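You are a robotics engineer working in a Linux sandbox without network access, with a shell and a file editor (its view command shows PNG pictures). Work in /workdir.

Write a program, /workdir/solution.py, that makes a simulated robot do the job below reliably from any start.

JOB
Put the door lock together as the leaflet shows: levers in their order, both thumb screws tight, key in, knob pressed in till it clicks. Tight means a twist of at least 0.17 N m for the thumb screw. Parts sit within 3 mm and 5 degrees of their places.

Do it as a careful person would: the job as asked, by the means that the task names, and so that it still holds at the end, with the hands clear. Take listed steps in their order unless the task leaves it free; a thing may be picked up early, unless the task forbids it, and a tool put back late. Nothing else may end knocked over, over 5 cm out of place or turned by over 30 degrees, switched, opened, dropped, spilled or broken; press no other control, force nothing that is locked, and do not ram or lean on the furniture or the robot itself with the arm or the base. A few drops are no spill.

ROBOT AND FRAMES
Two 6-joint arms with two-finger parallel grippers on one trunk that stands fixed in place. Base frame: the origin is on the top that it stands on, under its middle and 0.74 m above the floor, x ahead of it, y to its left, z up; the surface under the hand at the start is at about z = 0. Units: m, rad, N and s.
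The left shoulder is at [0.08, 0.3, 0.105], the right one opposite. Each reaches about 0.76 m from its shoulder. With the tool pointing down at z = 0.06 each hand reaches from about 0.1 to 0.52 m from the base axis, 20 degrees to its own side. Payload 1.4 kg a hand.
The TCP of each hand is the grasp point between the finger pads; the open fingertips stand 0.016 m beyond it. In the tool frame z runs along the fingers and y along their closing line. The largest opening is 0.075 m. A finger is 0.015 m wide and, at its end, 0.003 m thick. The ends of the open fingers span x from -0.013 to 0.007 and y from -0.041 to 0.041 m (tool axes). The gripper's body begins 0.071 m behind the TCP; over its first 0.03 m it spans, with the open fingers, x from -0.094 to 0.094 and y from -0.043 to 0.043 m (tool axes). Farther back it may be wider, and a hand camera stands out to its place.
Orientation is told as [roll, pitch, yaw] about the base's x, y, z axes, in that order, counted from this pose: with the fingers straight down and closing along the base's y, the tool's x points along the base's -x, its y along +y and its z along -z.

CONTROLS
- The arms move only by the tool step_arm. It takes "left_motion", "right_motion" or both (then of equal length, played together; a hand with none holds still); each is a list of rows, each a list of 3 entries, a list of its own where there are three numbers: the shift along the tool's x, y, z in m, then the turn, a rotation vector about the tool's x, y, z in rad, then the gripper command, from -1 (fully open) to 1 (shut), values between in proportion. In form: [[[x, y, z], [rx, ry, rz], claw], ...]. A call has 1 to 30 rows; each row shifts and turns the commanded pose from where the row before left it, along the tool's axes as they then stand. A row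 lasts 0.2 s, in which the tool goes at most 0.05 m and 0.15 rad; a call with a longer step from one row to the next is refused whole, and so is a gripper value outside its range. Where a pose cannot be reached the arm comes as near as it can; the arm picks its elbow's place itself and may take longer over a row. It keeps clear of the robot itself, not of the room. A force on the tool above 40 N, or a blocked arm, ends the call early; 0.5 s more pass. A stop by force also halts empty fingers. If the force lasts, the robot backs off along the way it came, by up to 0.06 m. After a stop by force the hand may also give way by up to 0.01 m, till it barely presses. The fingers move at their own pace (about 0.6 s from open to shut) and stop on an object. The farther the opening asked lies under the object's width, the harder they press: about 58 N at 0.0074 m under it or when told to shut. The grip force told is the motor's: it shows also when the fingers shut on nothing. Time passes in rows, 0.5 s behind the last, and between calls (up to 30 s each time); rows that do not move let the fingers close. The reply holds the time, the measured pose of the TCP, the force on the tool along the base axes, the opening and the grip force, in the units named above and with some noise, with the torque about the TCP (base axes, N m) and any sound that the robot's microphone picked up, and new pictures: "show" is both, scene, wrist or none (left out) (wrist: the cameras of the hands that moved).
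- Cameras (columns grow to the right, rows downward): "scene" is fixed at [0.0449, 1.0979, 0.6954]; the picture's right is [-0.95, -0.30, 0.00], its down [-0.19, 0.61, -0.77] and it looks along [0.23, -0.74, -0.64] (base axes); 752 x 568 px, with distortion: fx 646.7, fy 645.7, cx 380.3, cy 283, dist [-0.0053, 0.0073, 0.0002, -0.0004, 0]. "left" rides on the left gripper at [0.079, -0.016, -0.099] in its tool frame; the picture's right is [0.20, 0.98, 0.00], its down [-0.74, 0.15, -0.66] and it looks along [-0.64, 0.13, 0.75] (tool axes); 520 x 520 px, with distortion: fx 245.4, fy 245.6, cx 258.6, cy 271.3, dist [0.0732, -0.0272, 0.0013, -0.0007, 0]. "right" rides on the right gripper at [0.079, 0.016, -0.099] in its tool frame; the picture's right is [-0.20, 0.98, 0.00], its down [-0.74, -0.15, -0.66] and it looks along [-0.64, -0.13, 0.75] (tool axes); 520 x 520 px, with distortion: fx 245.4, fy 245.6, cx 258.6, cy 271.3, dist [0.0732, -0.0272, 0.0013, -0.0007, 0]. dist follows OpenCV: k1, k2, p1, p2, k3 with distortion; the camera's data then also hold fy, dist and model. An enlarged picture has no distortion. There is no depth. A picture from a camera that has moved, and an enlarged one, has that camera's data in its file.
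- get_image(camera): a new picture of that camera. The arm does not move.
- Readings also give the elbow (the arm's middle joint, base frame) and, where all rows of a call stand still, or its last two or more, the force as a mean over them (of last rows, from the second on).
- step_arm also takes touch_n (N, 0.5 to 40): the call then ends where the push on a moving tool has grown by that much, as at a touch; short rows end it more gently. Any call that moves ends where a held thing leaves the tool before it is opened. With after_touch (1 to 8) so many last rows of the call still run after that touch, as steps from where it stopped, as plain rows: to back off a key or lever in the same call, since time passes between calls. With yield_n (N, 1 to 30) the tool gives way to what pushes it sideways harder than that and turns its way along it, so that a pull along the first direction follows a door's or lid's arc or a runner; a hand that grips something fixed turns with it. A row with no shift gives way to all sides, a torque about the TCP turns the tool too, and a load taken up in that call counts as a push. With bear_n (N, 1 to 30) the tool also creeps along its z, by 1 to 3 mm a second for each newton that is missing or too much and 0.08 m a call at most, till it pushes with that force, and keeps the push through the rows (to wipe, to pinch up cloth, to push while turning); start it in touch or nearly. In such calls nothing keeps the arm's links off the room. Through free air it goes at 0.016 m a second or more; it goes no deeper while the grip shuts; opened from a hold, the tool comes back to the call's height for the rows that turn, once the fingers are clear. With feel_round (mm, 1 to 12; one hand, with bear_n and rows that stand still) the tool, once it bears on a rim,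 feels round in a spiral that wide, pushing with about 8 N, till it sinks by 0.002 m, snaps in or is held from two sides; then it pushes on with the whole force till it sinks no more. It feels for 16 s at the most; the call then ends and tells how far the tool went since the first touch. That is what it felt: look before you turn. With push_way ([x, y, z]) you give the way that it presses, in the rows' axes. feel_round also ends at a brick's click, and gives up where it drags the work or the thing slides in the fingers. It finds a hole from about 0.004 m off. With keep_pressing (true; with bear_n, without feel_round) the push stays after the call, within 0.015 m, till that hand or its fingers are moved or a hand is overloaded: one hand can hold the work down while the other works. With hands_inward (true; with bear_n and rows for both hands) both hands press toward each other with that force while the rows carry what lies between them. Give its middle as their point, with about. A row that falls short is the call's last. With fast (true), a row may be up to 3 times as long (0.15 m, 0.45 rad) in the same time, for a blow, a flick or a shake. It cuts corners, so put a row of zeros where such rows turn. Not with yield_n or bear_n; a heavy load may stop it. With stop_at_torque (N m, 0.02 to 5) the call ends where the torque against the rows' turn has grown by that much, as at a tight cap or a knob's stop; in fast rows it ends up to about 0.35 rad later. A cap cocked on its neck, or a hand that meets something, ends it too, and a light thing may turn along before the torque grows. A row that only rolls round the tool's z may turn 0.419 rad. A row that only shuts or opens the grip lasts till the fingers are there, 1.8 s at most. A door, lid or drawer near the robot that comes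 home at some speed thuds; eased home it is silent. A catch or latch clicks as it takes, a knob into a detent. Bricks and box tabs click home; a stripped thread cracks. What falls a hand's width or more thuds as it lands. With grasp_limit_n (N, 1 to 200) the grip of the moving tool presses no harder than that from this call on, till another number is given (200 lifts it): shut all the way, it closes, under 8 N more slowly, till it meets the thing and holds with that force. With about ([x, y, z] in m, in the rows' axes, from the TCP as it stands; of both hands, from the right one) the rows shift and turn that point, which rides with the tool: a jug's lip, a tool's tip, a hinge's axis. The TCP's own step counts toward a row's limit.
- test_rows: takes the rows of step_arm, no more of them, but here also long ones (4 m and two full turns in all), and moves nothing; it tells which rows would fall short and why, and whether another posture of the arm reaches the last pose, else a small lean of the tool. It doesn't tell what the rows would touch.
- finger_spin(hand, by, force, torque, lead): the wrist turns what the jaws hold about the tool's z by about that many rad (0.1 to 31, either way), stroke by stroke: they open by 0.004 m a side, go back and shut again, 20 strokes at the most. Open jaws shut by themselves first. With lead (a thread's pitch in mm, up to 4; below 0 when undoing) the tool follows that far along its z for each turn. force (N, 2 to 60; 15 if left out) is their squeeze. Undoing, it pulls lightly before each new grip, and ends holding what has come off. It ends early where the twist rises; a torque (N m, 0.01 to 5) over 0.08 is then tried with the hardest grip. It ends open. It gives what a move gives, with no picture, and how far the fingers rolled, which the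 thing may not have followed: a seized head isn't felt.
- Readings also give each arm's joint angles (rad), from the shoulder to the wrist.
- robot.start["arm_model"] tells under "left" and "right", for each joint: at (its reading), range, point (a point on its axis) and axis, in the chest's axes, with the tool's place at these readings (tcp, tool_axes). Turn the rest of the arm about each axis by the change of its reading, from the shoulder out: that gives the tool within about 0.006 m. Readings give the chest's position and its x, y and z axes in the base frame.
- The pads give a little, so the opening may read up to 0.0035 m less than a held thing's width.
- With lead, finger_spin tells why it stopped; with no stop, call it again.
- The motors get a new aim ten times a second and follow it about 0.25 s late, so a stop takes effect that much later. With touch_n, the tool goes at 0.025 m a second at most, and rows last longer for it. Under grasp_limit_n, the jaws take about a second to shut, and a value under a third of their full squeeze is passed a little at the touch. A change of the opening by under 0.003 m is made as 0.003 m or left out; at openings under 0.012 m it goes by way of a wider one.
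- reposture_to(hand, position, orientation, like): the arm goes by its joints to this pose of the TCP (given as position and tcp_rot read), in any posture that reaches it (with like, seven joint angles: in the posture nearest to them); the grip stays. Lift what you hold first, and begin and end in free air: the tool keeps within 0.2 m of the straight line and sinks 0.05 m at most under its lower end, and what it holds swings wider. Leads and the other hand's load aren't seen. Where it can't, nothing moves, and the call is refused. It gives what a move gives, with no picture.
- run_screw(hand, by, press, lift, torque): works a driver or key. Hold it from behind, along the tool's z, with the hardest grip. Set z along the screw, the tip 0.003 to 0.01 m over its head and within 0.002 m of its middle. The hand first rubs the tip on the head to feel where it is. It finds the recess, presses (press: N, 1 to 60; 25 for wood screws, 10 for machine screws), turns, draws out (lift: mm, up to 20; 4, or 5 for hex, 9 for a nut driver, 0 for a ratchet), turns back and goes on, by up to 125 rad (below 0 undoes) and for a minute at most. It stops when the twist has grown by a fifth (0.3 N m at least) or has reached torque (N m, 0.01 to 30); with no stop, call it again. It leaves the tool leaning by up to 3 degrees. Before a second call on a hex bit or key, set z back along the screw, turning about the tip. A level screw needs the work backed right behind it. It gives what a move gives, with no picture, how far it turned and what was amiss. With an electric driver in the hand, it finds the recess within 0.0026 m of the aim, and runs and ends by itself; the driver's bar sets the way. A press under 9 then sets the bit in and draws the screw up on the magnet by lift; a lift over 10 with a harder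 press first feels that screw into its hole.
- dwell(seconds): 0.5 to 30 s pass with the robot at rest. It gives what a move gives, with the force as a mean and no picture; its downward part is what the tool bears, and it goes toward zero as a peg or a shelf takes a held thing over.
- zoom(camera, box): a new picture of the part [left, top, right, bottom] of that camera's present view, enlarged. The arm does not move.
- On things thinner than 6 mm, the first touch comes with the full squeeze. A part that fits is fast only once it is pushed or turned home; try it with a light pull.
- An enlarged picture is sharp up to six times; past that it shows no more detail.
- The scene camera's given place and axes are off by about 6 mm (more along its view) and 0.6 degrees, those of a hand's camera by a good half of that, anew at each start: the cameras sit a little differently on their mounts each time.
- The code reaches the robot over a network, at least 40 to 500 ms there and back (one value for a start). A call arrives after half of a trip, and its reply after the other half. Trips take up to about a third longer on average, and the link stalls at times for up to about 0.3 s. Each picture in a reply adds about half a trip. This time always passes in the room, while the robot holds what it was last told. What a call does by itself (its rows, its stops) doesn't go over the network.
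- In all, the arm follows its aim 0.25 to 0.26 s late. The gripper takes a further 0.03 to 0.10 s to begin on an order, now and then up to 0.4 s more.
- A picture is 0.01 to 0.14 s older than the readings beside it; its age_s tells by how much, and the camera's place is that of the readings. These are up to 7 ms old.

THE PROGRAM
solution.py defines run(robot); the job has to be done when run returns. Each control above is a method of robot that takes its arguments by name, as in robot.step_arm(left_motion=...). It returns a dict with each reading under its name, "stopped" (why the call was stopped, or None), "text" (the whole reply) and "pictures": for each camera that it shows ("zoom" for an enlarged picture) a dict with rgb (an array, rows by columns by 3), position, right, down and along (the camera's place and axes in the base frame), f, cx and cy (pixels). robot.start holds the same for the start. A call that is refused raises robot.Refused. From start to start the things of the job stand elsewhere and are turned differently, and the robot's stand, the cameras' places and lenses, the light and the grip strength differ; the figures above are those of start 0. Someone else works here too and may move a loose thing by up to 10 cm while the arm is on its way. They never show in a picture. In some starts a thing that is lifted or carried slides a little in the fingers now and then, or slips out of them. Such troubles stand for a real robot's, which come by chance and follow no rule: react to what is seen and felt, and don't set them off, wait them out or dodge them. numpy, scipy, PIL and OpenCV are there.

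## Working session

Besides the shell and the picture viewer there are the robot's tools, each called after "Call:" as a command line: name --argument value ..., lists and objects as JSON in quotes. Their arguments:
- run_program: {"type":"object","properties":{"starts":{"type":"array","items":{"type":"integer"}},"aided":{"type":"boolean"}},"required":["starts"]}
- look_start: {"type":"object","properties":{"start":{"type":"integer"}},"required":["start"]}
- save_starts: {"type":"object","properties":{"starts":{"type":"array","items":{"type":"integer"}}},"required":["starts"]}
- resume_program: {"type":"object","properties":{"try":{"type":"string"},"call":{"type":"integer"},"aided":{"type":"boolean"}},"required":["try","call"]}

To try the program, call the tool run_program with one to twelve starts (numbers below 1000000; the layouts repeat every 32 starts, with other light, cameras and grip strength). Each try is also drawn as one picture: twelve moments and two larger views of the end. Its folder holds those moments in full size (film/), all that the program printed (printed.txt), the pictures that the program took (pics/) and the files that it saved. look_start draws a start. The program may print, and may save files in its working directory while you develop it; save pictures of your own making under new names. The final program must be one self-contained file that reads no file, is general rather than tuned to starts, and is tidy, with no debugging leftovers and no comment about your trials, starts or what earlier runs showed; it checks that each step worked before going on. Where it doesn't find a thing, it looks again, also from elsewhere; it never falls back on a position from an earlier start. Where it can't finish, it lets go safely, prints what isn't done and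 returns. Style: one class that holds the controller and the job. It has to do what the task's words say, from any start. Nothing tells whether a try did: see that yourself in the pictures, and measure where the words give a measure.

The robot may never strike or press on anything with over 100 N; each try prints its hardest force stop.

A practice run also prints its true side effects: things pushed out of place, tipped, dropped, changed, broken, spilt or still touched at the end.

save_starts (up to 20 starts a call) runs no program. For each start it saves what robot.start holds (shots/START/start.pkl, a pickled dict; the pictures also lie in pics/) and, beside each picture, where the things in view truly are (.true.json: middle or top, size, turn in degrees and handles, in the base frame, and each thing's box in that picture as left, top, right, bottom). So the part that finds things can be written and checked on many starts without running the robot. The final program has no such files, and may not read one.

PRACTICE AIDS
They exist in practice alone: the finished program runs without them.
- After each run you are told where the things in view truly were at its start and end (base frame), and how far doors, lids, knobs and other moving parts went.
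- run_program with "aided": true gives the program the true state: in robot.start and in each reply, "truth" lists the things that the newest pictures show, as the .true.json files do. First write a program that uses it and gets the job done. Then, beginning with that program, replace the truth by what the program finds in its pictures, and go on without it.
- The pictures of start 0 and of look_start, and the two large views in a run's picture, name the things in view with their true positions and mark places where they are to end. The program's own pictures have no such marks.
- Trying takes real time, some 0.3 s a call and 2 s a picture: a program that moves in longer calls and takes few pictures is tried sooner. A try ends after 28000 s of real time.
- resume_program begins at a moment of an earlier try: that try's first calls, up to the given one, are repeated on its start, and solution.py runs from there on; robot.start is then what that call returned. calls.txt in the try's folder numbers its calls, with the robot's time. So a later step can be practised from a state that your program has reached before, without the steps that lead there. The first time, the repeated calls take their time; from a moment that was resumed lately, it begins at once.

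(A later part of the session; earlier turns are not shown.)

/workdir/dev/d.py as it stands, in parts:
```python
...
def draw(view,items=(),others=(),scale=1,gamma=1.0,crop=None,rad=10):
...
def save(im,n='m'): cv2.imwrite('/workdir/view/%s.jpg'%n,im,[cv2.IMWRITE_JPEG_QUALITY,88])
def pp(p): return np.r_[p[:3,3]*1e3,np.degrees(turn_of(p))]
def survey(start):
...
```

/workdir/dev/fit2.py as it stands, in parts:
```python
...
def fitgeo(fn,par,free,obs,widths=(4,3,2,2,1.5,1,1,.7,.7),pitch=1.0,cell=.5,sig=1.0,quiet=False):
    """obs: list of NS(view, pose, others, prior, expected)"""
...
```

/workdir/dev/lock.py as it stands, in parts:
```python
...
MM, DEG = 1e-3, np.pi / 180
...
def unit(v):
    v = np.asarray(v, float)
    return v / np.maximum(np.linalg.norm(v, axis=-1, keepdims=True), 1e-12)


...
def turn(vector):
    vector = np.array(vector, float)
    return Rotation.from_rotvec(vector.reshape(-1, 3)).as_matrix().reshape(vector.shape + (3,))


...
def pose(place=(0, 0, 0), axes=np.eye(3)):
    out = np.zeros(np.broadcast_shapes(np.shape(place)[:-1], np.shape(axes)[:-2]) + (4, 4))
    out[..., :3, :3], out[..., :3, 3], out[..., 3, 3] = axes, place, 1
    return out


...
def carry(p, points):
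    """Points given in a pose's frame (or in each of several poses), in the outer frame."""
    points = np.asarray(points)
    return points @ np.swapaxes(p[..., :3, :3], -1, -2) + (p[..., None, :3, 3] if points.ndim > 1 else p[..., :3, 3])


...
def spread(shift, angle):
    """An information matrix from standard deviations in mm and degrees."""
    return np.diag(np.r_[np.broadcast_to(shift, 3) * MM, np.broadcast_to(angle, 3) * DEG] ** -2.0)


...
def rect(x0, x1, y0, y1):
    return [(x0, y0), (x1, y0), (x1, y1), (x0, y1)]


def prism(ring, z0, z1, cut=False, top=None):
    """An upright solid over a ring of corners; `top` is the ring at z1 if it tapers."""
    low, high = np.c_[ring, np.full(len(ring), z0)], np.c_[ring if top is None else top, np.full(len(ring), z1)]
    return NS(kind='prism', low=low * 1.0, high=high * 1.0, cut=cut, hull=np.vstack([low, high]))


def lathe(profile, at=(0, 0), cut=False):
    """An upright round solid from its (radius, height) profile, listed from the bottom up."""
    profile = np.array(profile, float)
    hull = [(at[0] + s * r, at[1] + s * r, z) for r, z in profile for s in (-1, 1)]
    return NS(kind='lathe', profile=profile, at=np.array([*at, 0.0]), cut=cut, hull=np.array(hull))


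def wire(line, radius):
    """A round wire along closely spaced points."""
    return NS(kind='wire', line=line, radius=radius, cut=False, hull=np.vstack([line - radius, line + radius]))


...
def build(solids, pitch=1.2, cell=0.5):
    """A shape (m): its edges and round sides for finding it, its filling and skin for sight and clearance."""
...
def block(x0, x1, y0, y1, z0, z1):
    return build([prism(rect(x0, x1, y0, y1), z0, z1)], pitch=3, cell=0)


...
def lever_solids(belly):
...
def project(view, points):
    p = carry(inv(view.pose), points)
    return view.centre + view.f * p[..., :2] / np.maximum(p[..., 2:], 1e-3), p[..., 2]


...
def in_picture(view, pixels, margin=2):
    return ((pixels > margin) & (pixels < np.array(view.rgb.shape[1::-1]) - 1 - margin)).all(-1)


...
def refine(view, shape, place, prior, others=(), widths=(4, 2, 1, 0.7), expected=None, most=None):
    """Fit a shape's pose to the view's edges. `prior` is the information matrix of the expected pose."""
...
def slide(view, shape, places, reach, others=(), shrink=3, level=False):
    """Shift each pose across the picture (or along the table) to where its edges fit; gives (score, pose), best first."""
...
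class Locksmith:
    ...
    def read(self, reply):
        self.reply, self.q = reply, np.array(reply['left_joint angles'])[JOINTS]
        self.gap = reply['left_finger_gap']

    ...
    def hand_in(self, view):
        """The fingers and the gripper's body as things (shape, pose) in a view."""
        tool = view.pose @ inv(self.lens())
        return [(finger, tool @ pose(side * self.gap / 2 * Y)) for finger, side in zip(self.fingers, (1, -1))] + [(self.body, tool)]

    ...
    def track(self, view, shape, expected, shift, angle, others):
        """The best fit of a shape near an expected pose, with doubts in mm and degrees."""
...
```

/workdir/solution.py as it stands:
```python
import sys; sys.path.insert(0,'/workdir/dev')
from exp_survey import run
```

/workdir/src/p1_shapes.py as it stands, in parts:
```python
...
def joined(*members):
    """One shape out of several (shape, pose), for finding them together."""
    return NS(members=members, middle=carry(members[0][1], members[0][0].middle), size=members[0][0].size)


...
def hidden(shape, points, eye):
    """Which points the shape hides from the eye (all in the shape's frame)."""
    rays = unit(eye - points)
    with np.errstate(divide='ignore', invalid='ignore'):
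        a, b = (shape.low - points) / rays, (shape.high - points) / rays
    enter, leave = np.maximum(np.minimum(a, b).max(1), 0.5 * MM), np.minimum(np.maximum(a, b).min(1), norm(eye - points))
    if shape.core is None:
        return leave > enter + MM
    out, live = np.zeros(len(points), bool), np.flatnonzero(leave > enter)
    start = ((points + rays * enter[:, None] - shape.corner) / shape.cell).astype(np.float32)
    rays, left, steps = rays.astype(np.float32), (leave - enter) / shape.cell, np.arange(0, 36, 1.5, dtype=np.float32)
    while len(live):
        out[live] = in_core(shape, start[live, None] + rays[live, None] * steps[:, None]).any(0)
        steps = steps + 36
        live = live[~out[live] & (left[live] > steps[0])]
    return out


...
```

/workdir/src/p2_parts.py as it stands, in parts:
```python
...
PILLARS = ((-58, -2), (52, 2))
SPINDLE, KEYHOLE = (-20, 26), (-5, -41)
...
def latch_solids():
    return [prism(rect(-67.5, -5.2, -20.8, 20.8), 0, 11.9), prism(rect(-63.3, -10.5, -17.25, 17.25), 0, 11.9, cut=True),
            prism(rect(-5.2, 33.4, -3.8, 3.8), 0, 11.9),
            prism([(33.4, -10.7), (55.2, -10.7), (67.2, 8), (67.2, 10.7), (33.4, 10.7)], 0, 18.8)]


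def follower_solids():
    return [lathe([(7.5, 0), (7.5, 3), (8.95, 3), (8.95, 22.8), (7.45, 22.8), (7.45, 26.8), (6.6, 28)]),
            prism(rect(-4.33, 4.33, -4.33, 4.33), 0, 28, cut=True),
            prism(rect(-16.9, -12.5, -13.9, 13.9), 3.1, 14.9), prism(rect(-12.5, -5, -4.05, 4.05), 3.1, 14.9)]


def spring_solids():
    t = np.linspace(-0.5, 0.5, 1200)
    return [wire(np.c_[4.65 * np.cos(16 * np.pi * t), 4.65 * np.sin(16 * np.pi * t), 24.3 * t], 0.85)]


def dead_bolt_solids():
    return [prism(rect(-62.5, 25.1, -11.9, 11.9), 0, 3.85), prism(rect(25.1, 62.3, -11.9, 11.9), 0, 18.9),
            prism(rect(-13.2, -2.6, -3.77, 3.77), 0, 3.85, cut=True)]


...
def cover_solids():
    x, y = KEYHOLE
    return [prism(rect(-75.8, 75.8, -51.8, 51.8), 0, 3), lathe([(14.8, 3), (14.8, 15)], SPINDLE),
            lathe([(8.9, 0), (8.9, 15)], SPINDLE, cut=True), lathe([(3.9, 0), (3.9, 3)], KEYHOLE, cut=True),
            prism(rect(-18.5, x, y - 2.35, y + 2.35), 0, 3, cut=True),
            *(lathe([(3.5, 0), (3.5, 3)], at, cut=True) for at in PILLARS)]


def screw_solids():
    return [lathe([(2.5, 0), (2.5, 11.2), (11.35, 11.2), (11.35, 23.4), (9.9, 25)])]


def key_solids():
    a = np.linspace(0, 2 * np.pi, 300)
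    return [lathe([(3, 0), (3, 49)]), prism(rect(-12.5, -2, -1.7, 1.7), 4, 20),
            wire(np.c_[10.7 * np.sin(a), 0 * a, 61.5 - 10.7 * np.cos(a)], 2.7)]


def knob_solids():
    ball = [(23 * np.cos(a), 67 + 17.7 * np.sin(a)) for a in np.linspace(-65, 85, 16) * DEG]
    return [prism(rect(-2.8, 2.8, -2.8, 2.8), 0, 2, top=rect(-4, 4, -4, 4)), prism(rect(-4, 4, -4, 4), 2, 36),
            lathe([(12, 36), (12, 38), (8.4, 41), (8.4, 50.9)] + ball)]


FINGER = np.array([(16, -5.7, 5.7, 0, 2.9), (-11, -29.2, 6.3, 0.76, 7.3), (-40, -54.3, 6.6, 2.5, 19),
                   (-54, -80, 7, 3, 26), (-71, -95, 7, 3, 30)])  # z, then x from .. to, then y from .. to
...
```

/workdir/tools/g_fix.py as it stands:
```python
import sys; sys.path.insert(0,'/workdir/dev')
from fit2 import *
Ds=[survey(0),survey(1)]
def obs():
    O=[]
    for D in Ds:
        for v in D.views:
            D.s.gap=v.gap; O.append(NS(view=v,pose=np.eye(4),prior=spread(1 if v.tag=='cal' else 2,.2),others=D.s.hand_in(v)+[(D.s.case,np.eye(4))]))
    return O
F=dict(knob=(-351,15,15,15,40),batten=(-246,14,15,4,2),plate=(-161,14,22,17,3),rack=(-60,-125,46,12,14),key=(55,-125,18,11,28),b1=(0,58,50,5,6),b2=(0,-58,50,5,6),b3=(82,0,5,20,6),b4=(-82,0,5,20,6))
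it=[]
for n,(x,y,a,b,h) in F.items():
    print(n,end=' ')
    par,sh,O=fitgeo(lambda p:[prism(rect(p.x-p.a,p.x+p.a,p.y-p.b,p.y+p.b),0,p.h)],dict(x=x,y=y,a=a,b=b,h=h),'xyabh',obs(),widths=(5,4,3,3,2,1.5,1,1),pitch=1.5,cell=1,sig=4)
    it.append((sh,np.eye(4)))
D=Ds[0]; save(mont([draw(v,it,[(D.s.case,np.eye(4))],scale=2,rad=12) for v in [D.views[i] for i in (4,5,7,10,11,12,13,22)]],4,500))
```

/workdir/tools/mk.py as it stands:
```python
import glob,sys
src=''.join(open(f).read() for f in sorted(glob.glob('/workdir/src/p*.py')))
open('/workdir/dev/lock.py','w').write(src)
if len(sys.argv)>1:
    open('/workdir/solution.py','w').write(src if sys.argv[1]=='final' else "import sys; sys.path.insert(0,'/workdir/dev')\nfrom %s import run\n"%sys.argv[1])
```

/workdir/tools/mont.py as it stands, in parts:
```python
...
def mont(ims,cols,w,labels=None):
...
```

View /workdir/view/m.jpg

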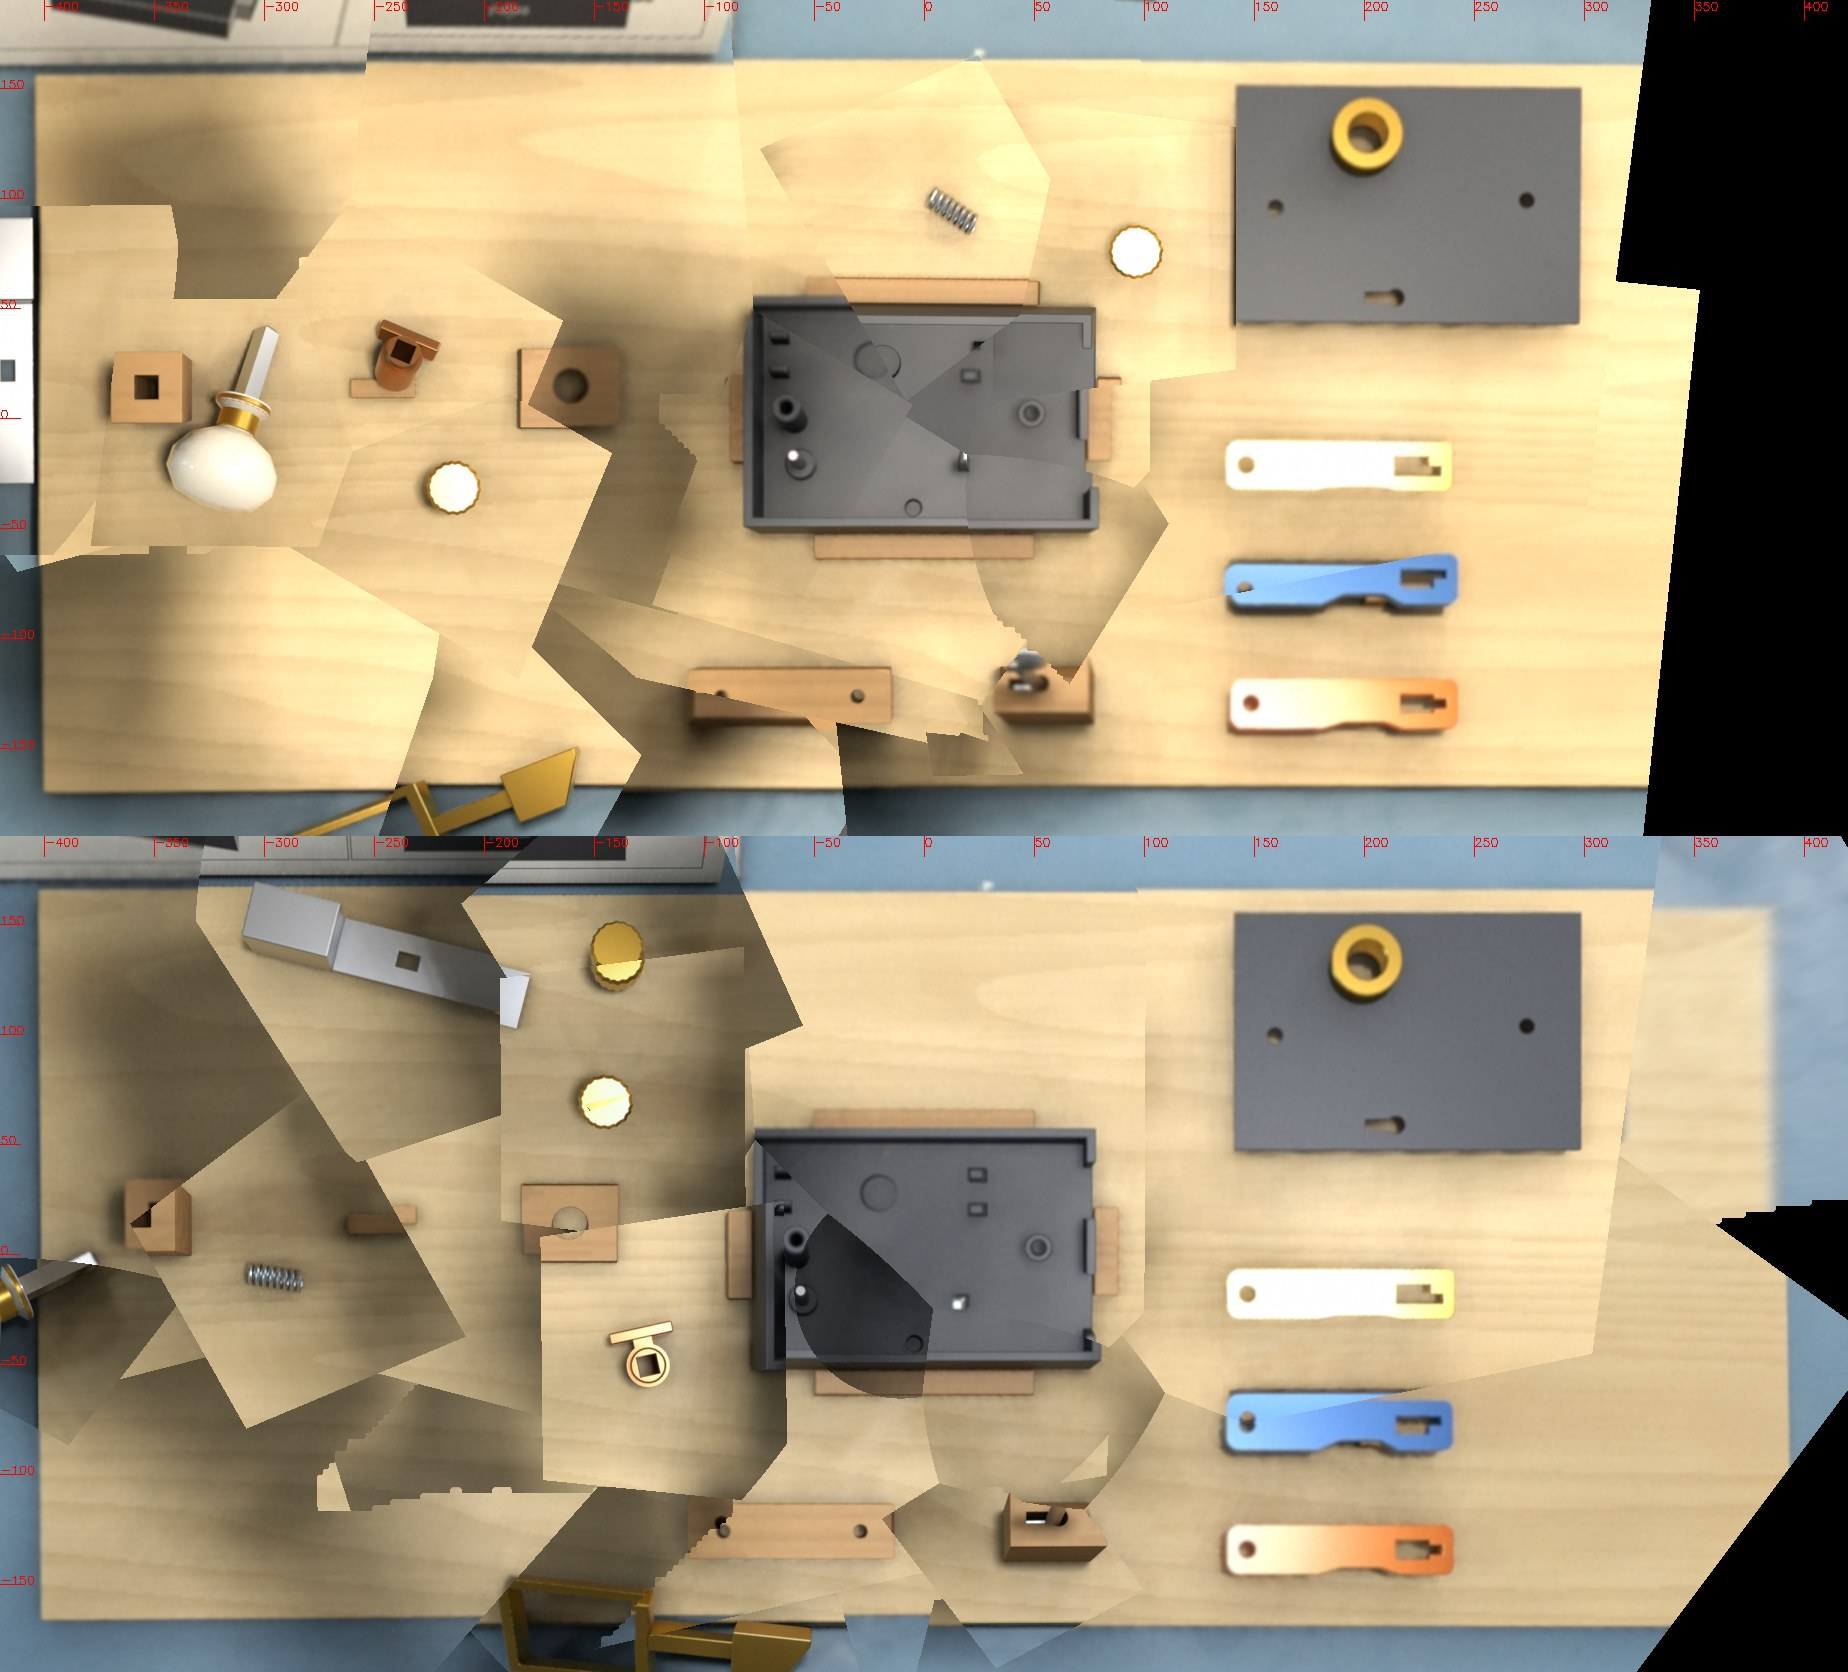

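```bash
cd /workdir && sed -i 's/pitch=1.5,cell=1,sig=4/pitch=1.5,cell=0,sig=2/' tools/g_fix.py && sed -i 's/,4,500))/,4,400))/' tools/g_fix.py && python tools/g_fix.py 2>&1 | grep -v Warn | cut -c1-160
```

```text
knob scores [0.14 0.43 0.74 0.46 0.79 0.8  0.66 0.69 0.63 0.63 0.77 0.33]
x=-348.07(0.6), y=13.76(0.6), a=13.95, b=13.85, h=39.12(0.3)
batten scores [0.47 0.39 0.5  0.39 0.41 0.53 0.53 0.67 0.54 0.59 0.4  0.5  0.57 0.55 0.44 0.61 0.5 ]
x=-247.11(0.5), y=15.34(0.5), a=15.67(0.1), b=4.38, h=0.09(0.3)
plate scores [0.39 0.36 0.46 0.6  0.7  0.49 0.47 0.44 0.43 0.51 0.72 0.87 0.88 0.55 0.51 0.59 0.5  0.53 0.47 0.41 0.34 0.78 0.87 0.76]
x=-162.04(0.4), y=16.25(0.4), a=23.04, b=18.78, h=0.10(0.1)
rack scores [0.67 0.81 0.66 0.49 0.57 0.65 0.6  0.64 0.67 0.61 0.44 0.54 0.49 0.85 0.57 0.57 0.66 0.6  0.7  0.7  0.65]
x=-60.27(0.3), y=-125.11(0.3), a=45.24(0.1), b=12.02, h=13.12(0.2)
key scores [0.64 0.66 0.6  0.43 0.69 0.58 0.77 0.52 0.52 0.7 ]
x=55.80(0.6), y=-125.70(0.5), a=19.97, b=11.99, h=27.91(0.2)
b1 scores [0.75 0.57 0.88 0.77 0.45 0.39 0.89]
x=-0.09(1.1), y=54.81(0.7), a=50.06(0.8), b=5.26, h=6.54(0.6)
b2 scores [0.7  0.69 0.76 0.74 0.81 0.41 0.84 0.81 0.6  0.63 0.77 0.53 0.82 0.7  0.73 0.73 0.74 0.82 0.82 0.66 0.76 0.62 0.6  0.64 0.78 0.81 0.84]
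x=0.07(0.3), y=-58.50(0.3), a=49.85, b=5.63, h=5.17
b3 scores [0.49 0.58 0.57 0.5  0.74 0.48 0.53 0.55 0.49 0.35 0.78 0.41 0.37 0.53 0.57 0.51 0.62 0.5  0.53 0.56 0.58 0.6  0.54 0.69]
x=83.19(0.3), y=0.48(0.3), a=5.39, b=19.91(0.1), h=4.27(0.3)
b4 scores [0.45 0.57 0.57 0.72 0.55 0.59 0.54 0.51 0.6  0.5  0.6  0.63 0.71 0.55 0.87 0.6  0.69 0.61 0.16 0.6  0.61 0.45]
x=-82.47(0.3), y=-0.48(0.4), a=5.39, b=19.66, h=7.13(0.2)
```

```bash
cd /workdir && cat > tools/g_key.py <<'E'
import sys; sys.path.insert(0,'/workdir/dev')
from fit2 import *
Ds=[survey(0),survey(1)]
ims=[]
for D in Ds:
    for v in D.views:
        if v.thing and ('key' in v.thing['name'] or 'spring' in v.thing['name'] or 'knob' in v.thing['name']):
            print(v.thing, carry(D.W,v.thing['centre'])*1e3)
            c=project(v,carry(D.W,v.thing['centre']))[0]; h=70 if 'spring' in v.thing['name'] else 190
            ims.append(cv2.getRectSubPix(v.rgb[...,::-1].copy(),(2*h,2*h),tuple(c)))
ims=[cv2.resize(i,(420,420),interpolation=cv2.INTER_CUBIC) for i in ims]
save(mont(ims,3,420))
E
python tools/g_key.py
```

```text
{'name': 'coil spring', 'centre': [0.425, 0.239, 0.018], 'size': [0.026, 0.011, 0.011], 'yaw': -123.0, 'tilt': 0, 'foot_top_z': [0.012, 0.023]} [11. 95.  6.]
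{'name': 'door knob', 'centre': [0.335, 0.558, 0.028], 'size': [0.046, 0.046, 0.084], 'yaw': -87.0, 'tilt': 75, 'foot_top_z': [-0.014, 0.07]} [-308.    5.   16.]
{'name': 'door key', 'centre': [0.205, 0.198, 0.05], 'size': [0.029, 0.006, 0.075], 'yaw': -90.0, 'tilt': 4, 'foot_top_z': [0.011, 0.088]} [  52. -125.   38.]
{'name': 'coil spring', 'centre': [0.371, 0.543, 0.018], 'size': [0.026, 0.011, 0.011], 'yaw': -99.0, 'tilt': 0, 'foot_top_z': [0.012, 0.023]} [-293.   -9.    6.]
{'name': 'door knob', 'centre': [0.357, 0.66, 0.02], 'size': [0.046, 0.046, 0.084], 'yaw': -62.0, 'tilt': 84, 'foot_top_z': [-0.007, 0.048]} [-410.  -23.    8.]
{'name': 'door key', 'centre': [0.255, 0.198, 0.05], 'size': [0.029, 0.006, 0.075], 'yaw': -90.0, 'tilt': 4, 'foot_top_z': [0.011, 0.088]} [  52. -125.   38.]
```

View /workdir/view/m.jpg

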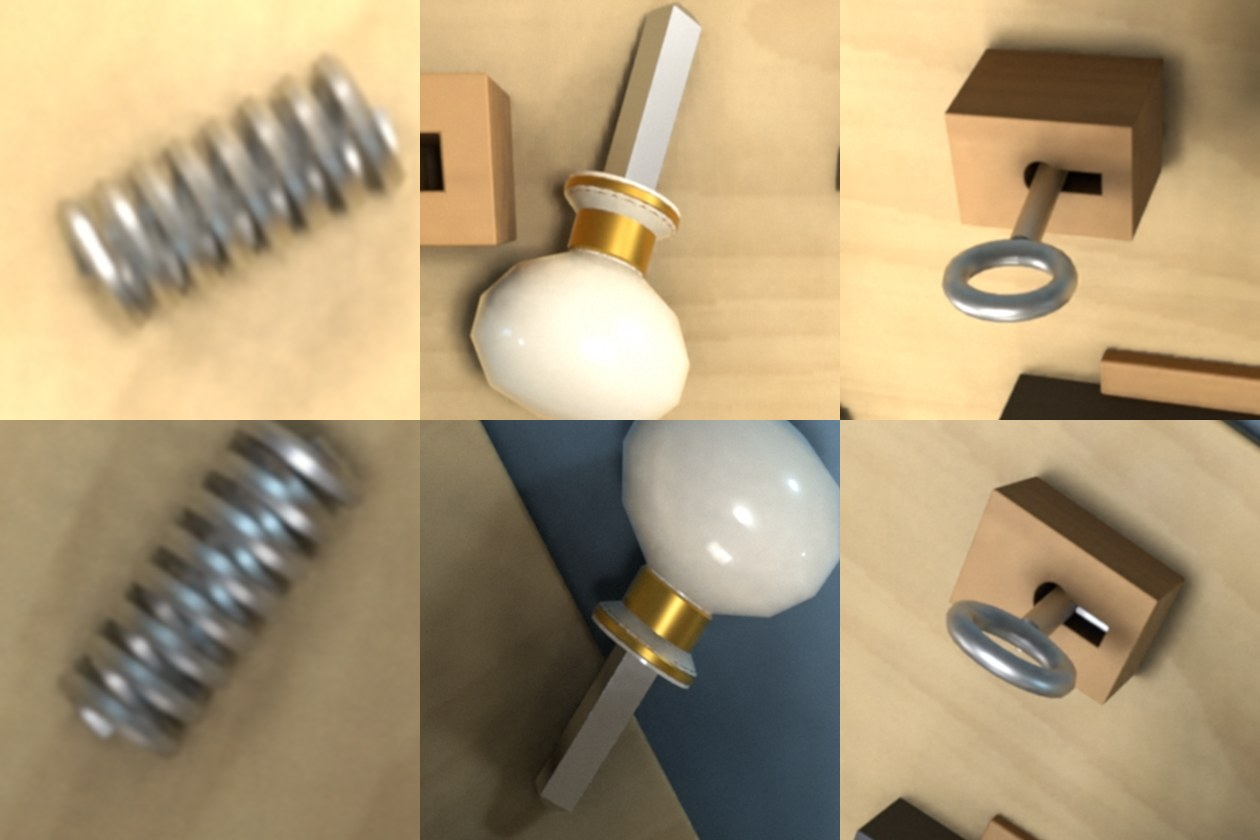

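```bash
cd /workdir && cat > tools/g_key.py <<'E'
import sys; sys.path.insert(0,'/workdir/dev')
from fit2 import *
Ds=[survey(0),survey(1)]
def key(p):
    a=np.linspace(0,2*np.pi,300)
    return [lathe([(p.r,0),(p.r,p.h-2*p.R)]),prism(rect(-12.5,-2,-1.7,1.7),4,20),wire(np.c_[p.R*np.sin(a),0*a,p.h-p.w-p.R-p.R*np.cos(a)],p.w)]
par=dict(r=3,R=11.7,w=2.7,h=75); sh=build(key(NS(**par)))
blk=(block(36,76,-137,-113,0,27),np.eye(4))
O=[]
for D in Ds:
    for v in D.views:
        D.s.gap=v.gap; oth=D.s.hand_in(v)+[blk,(D.s.case,np.eye(4))]
        P=pose((.052,-.125,.001))
        if not in_picture(v,project(v,np.array([.052,-.125,.06]))[0],20): continue
        f=max((refine(v,sh,pose((.052+dx,-.125+dy,.001)),spread(3,4),oth,(6,4,2,1)) for dx in (-.003,0,.003) for dy in (-.003,0,.003)),key=lambda f:f.score)
        if f.score>.3 and f.count>40: O.append(NS(view=v,pose=f.pose,others=oth,prior=spread(2,3),expected=P))
par,sh,O=fitgeo(key,par,'rRw',O)
print([pp(o.pose) for o in O if o.view.tag=='close'])
ims=[draw(o.view,[(sh,o.pose)],o.others,scale=3,crop=30,rad=16) for o in O if o.view.tag=='close']
def spring(p):
    t=np.linspace(-.5,.5,1200)
    return [wire(np.c_[p.R*np.cos(2*np.pi*p.n*t),p.s*p.R*np.sin(2*np.pi*p.n*t),p.L*t],p.w)]
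for D in Ds:
  v=[v for v in D.views if v.thing and 'spring' in v.thing['name']][0]
  res=[]
  for n in (6,6.5,7,7.5,8):
   for s in (1,-1):
    sh=build(spring(NS(R=4.6,n=n,L=24.2,w=.9,s=s)))
    P=[D.W@pose(v.thing['centre'],turn(Z*v.thing['yaw']*DEG)@turn(Y*np.pi/2)@turn(Z*a)) for a in np.arange(8)*np.pi/4]
    f=max((refine(v,sh,p,spread((3,3,1),3),(),(3,2,1)) for _,p in slide(v,sh,P,.008,shrink=1)[:4]),key=lambda f:f.score); res.append((round(f.score,2),n,s,sh,f.pose))
  res.sort(key=lambda r:-r[0]); print([r[:3] for r in res]); ims.append(draw(v,[res[0][3:]],scale=6,crop=30,rad=20))
save(mont(ims,4,400))
E
python tools/g_key.py 2>&1 | grep -v Warn
```

```text
scores [0.5  0.58 0.75 0.5  0.43 0.51 0.66]
r=3.00, R=10.67, w=2.38
[array([  59.4 , -120.33,    4.  ,    6.21,   -6.95,   -1.84]), array([  57.3 , -124.28,    4.11,    2.74,   -5.3 ,   -0.02])]
[(0.54, 8, 1), (0.46, 7.5, 1), (0.44, 8, -1), (0.43, 7.5, -1), (0.38, 6, 1), (0.38, 7, 1), (0.37, 6, -1), (0.37, 6.5, 1), (0.37, 6.5, -1), (0.37, 7, -1)]
[(0.39, 7.5, -1), (0.37, 7.5, 1), (0.35, 8, 1), (0.34, 7, 1), (0.33, 6.5, 1), (0.33, 8, -1), (0.32, 6, -1), (0.32, 6.5, -1), (0.32, 7, -1), (0.3, 6, 1)]
```

View /workdir/view/m.jpg

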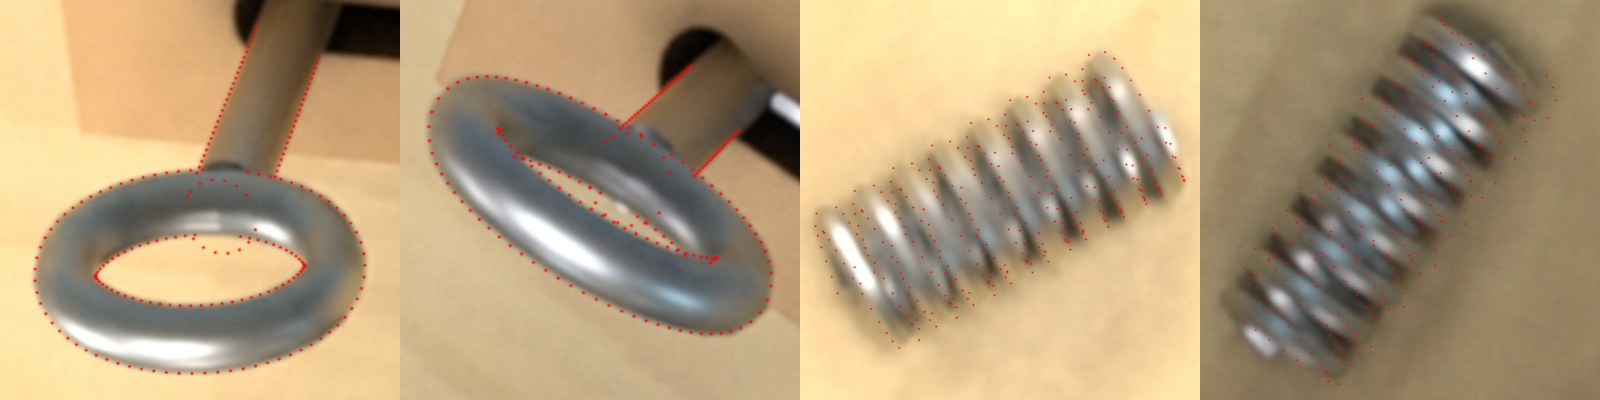

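```bash
cd /workdir && cat > tools/g_lev.py <<'E'
import sys; sys.path.insert(0,'/workdir/dev')
from fit2 import *
Ds=[survey(0),survey(1)]
for n in ('brass','copper','blued'):
    O=[]; sh=build(lever_solids(-9))
    for D in Ds:
        t=D.truth[n+' lock lever'][0]; P=D.W@pose(t['centre'],turn(Z*t['yaw']*DEG))@pose(-2.2*MM*Z)
        for v in D.views:
            D.s.gap=v.gap; f=D.s.track(v,sh,P,2.5,1,D.s.hand_in(v))
            if f.count>250 and f.score>.35: O.append(NS(view=v,pose=f.pose,others=D.s.hand_in(v),prior=spread(2,1))); print(v.tag,pp(f.pose),pp(P)[:3])
    fitgeo(lambda p:lever_solids(p.b),dict(b=dict(brass=-10,copper=-8.5,blued=-6.5)[n]),'b',O)
E
python tools/g_lev.py 2>&1 | grep -v -e Warn -e "start ="
```

```text
survey [188.26 -21.29   7.61   0.22   0.16   0.07] [186.  -20.    8.8]
survey [187.21 -20.97   8.2   -1.91   0.76  -0.54] [186.  -20.    8.8]
cal [185.99 -20.55   9.49  -0.03   0.2   -0.24] [186.  -20.    8.8]
cal [187.28 -20.27   8.23   0.31   0.22  -0.03] [186.  -20.    8.8]
survey [186.99 -23.26   4.82   1.74  -0.17  -0.45] [186.  -20.    8.8]
survey [187.74 -17.38   9.72  -1.85   0.72  -0.08] [186.  -20.    8.8]
scores [0.6  0.76 0.67 0.56 0.65 0.76]
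b=-9.51
survey [ 188.83 -130.86    6.81    0.9    -0.99   -0.07] [ 186.  -130.     8.8]
survey [ 186.96 -134.23    6.19    0.26   -0.88   -0.08] [ 186.  -130.     8.8]
scores [0.69 0.72]
b=-7.91(0.1)
survey [188.61 -75.82   7.34   0.97  -0.53  -0.38] [186.  -75.    8.8]
cal [190.97 -74.79   6.55   0.26  -0.21  -0.21] [186.  -75.    8.8]
survey [186.55 -78.83   6.84   1.14   0.02  -0.24] [186.  -75.    8.8]
scores [0.66 0.58 0.75]
b=-6.54(0.1)
```

```bash
cd /workdir && python - <<'E'
import re
p=open('src/p2_parts.py').read()
p=p.replace('''def spring_solids():
    t = np.linspace(-0.5, 0.5, 1200)
    return [wire(np.c_[4.65 * np.cos(16 * np.pi * t), 4.65 * np.sin(16 * np.pi * t), 24.3 * t], 0.85)]
''','''def spring_solids():
    return [lathe([(5.5, 0), (5.5, 26)])]
''')
p=p.replace('''    return [lathe([(3, 0), (3, 49)]), prism(rect(-12.5, -2, -1.7, 1.7), 4, 20),
            wire(np.c_[10.7 * np.sin(a), 0 * a, 61.5 - 10.7 * np.cos(a)], 2.7)]''','''    return [lathe([(3, 0), (3, 51)]), prism(rect(-12.5, -2, -1.7, 1.7), 4, 20),
            wire(np.c_[10.65 * np.sin(a), 0 * a, 62 - 10.65 * np.cos(a)], 2.4)]''')
p=p.replace('''FINGER = np.array''','''def board_shapes():
    """The board, the battens round the case and the rests for the parts."""
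    blocks = [(-400, 400, -165, 165, -12, 0), (-50, 50, 53, 63, 0, 6), (-50, 50, -63, -53, 0, 6), (77, 87, -20, 20, 0, 6),
              (-87, -77, -20, 20, 0, 6), (-262, -232, 11, 19, 0, 3)]
    rests = [[prism(rect(-184, -140, -3, 33), 0, 4), lathe([(8.2, 0), (8.2, 4)], (-162, 15), cut=True)],
             [prism(rect(-362, -334, 1, 29), 0, 40), prism(rect(-352.8, -343.2, 10.2, 19.8), 0, 40, cut=True)],
             [prism(rect(-105, -15, -137, -113), 0, 14), *(lathe([(3.2, 0), (3.2, 14)], (x, -125), cut=True) for x in (-91, -29))],
             [prism(rect(36, 76, -137, -113), 0, 28), lathe([(4, 0), (4, 28)], (56, -125), cut=True),
              prism(rect(42, 56, -127.4, -122.6), 0, 28, cut=True)]]
    return [block(*size) for size in blocks] + [build(solids, pitch=2, cell=0.8) for solids in rests]


def tipped(roll, pitch):
    return turn(Y * pitch * DEG) @ turn(X * roll * DEG)


def make_part(solids, seat, rests, fold=1, hue=None):
    """A part: its place in the lock, the ways it can lie (roll, pitch), its turns of symmetry and its colour."""
    return NS(shape=build(solids), seat=pose(np.array(seat) * MM), rests=[tipped(*rest) for rest in rests], fold=fold, hue=hue)


def lock_parts():
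    """The parts in the order of the leaflet."""
    flat, sides = [(0, 0), (180, 0)], [(90, 0), (-90, 0)]
    parts = {'latch bolt': make_part(latch_solids(), (25.2, 26, 7), [(0, 0), (180, -4)], hue=45),
             'follower': make_part(follower_solids(), (*SPINDLE, 4), flat + [(0, -90), (70, 0), (-70, 0)], hue=22),
             'spring': make_part(spring_solids(), (-70.5, 26, 12.5), [(0, 90), (0, 0)], fold=np.inf),
             'dead bolt': make_part(dead_bolt_solids(), (26.7, -22, 7), [(0, 0), (180, -9)] + sides)}
    parts['spring'].seat[:3, :3] = tipped(0, 90)
    for name, belly, z, hue in (('brass', -9.5, 10.9, 45), ('copper', -8, 15.3, 22), ('blue', -6.5, 19.6, 215)):
        parts[name + ' lever'] = make_part(lever_solids(belly), (-14, -22, z), flat, hue=hue)
    parts['cover'] = make_part(cover_solids(), (0, 0, 27), [(0, 0)])
    for name, at in zip(('first screw', 'second screw'), PILLARS):
        parts[name] = make_part(screw_solids(), (*at, 18.8), flat + [(0, 90), (0, 52)], fold=np.inf, hue=45)
    parts['key'] = make_part(key_solids(), (*KEYHOLE, 4), [(0, 0)] + sides)
    parts['knob'] = make_part(knob_solids(), (*SPINDLE, 6), [(0, 75), (0, 88), (0, 0)], fold=4)
    return parts


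FINGER = np.array''')
open('src/p2_parts.py','w').write(p)
p=open('src/p1_shapes.py').read()
p=p.replace('''    rays = unit(eye - points)
    with np.errstate(divide='ignore', invalid='ignore'):
        a, b = (shape.low - points) / rays, (shape.high - points) / rays
''','''    rays = unit(eye - points) + 1e-12
    a, b = (shape.low - points) / rays, (shape.high - points) / rays
''')
p=p.replace('''    start = ((points + rays * enter[:, None] - shape.corner) / shape.cell).astype(np.float32)''','''    start = ((points + rays * np.minimum(enter, 1)[:, None] - shape.corner) / shape.cell).astype(np.float32)''')
open('src/p1_shapes.py','w').write(p)
E
python tools/mk.py; cat > tools/g_fix.py <<'E'
import sys; sys.path.insert(0,'/workdir/dev')
from fit2 import *
Ds=[survey(0),survey(1)]
ims=[]
B=[(b,np.eye(4)) for b in board_shapes()]
for D in Ds:
  for v in D.views:
    if v.tag!='survey': continue
    D.s.gap=v.gap; J=joined((D.s.case,np.eye(4)),*B); t=time.time()
    f=refine(v,J,np.eye(4),spread(3,.6),D.s.hand_in(v),(5,3,2,1,.7)); print(round(f.score,2),f.count,pp(f.pose),round(time.time()-t,2))
    ims.append(draw(v,[(J,f.pose)],D.s.hand_in(v),rad=8))
save(mont(ims[:8],4,400))
E
python tools/g_fix.py
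```

```text
0.57 1138 [ 2.2  -0.99 -2.51 -0.18 -0.69 -0.33] 0.11
0.6 861 [ 1.45  0.86 -0.74  0.06  0.08 -0.45] 0.12
0.59 1878 [-2.64  0.39  0.32 -0.07 -0.1   0.12] 0.14
0.47 2389 [ 0.77 -0.32 -1.36 -0.12 -0.11 -0.18] 0.15
0.49 2034 [-1.53 -2.33 -0.98 -0.15  0.33 -0.17] 0.13
0.58 1149 [-0.25 -0.99 -1.88  0.15 -0.14 -0.42] 0.13
0.59 371 [-1.88 -0.18  0.11  0.05  0.97  0.72] 0.1
0.51 515 [-1.25 -2.18 -4.94 -0.54  1.2   0.35] 0.12
0.61 1107 [ 0.31 -4.04 -1.34 -0.59  0.38 -0.07] 0.1
0.59 828 [ 1.81  2.89  0.81 -0.09  0.12  0.01] 0.11
0.6 1869 [ 0.36  1.57  1.39 -0.08 -0.24 -0.19] 0.14
0.56 2537 [ 0.22 -1.37 -1.1  -0.14  0.04 -0.37] 0.16
0.49 1674 [-2.22 -0.43 -0.17  0.02  0.32  0.04] 0.14
0.58 1187 [-0.04  3.24 -0.28  0.6  -0.17 -0.14] 0.12
0.5 370 [-0.87  3.63 -6.15  0.62  2.24  0.17] 0.1
0.58 399 [-1.39  1.31 -2.97 -0.62  1.25  0.31] 0.1
```

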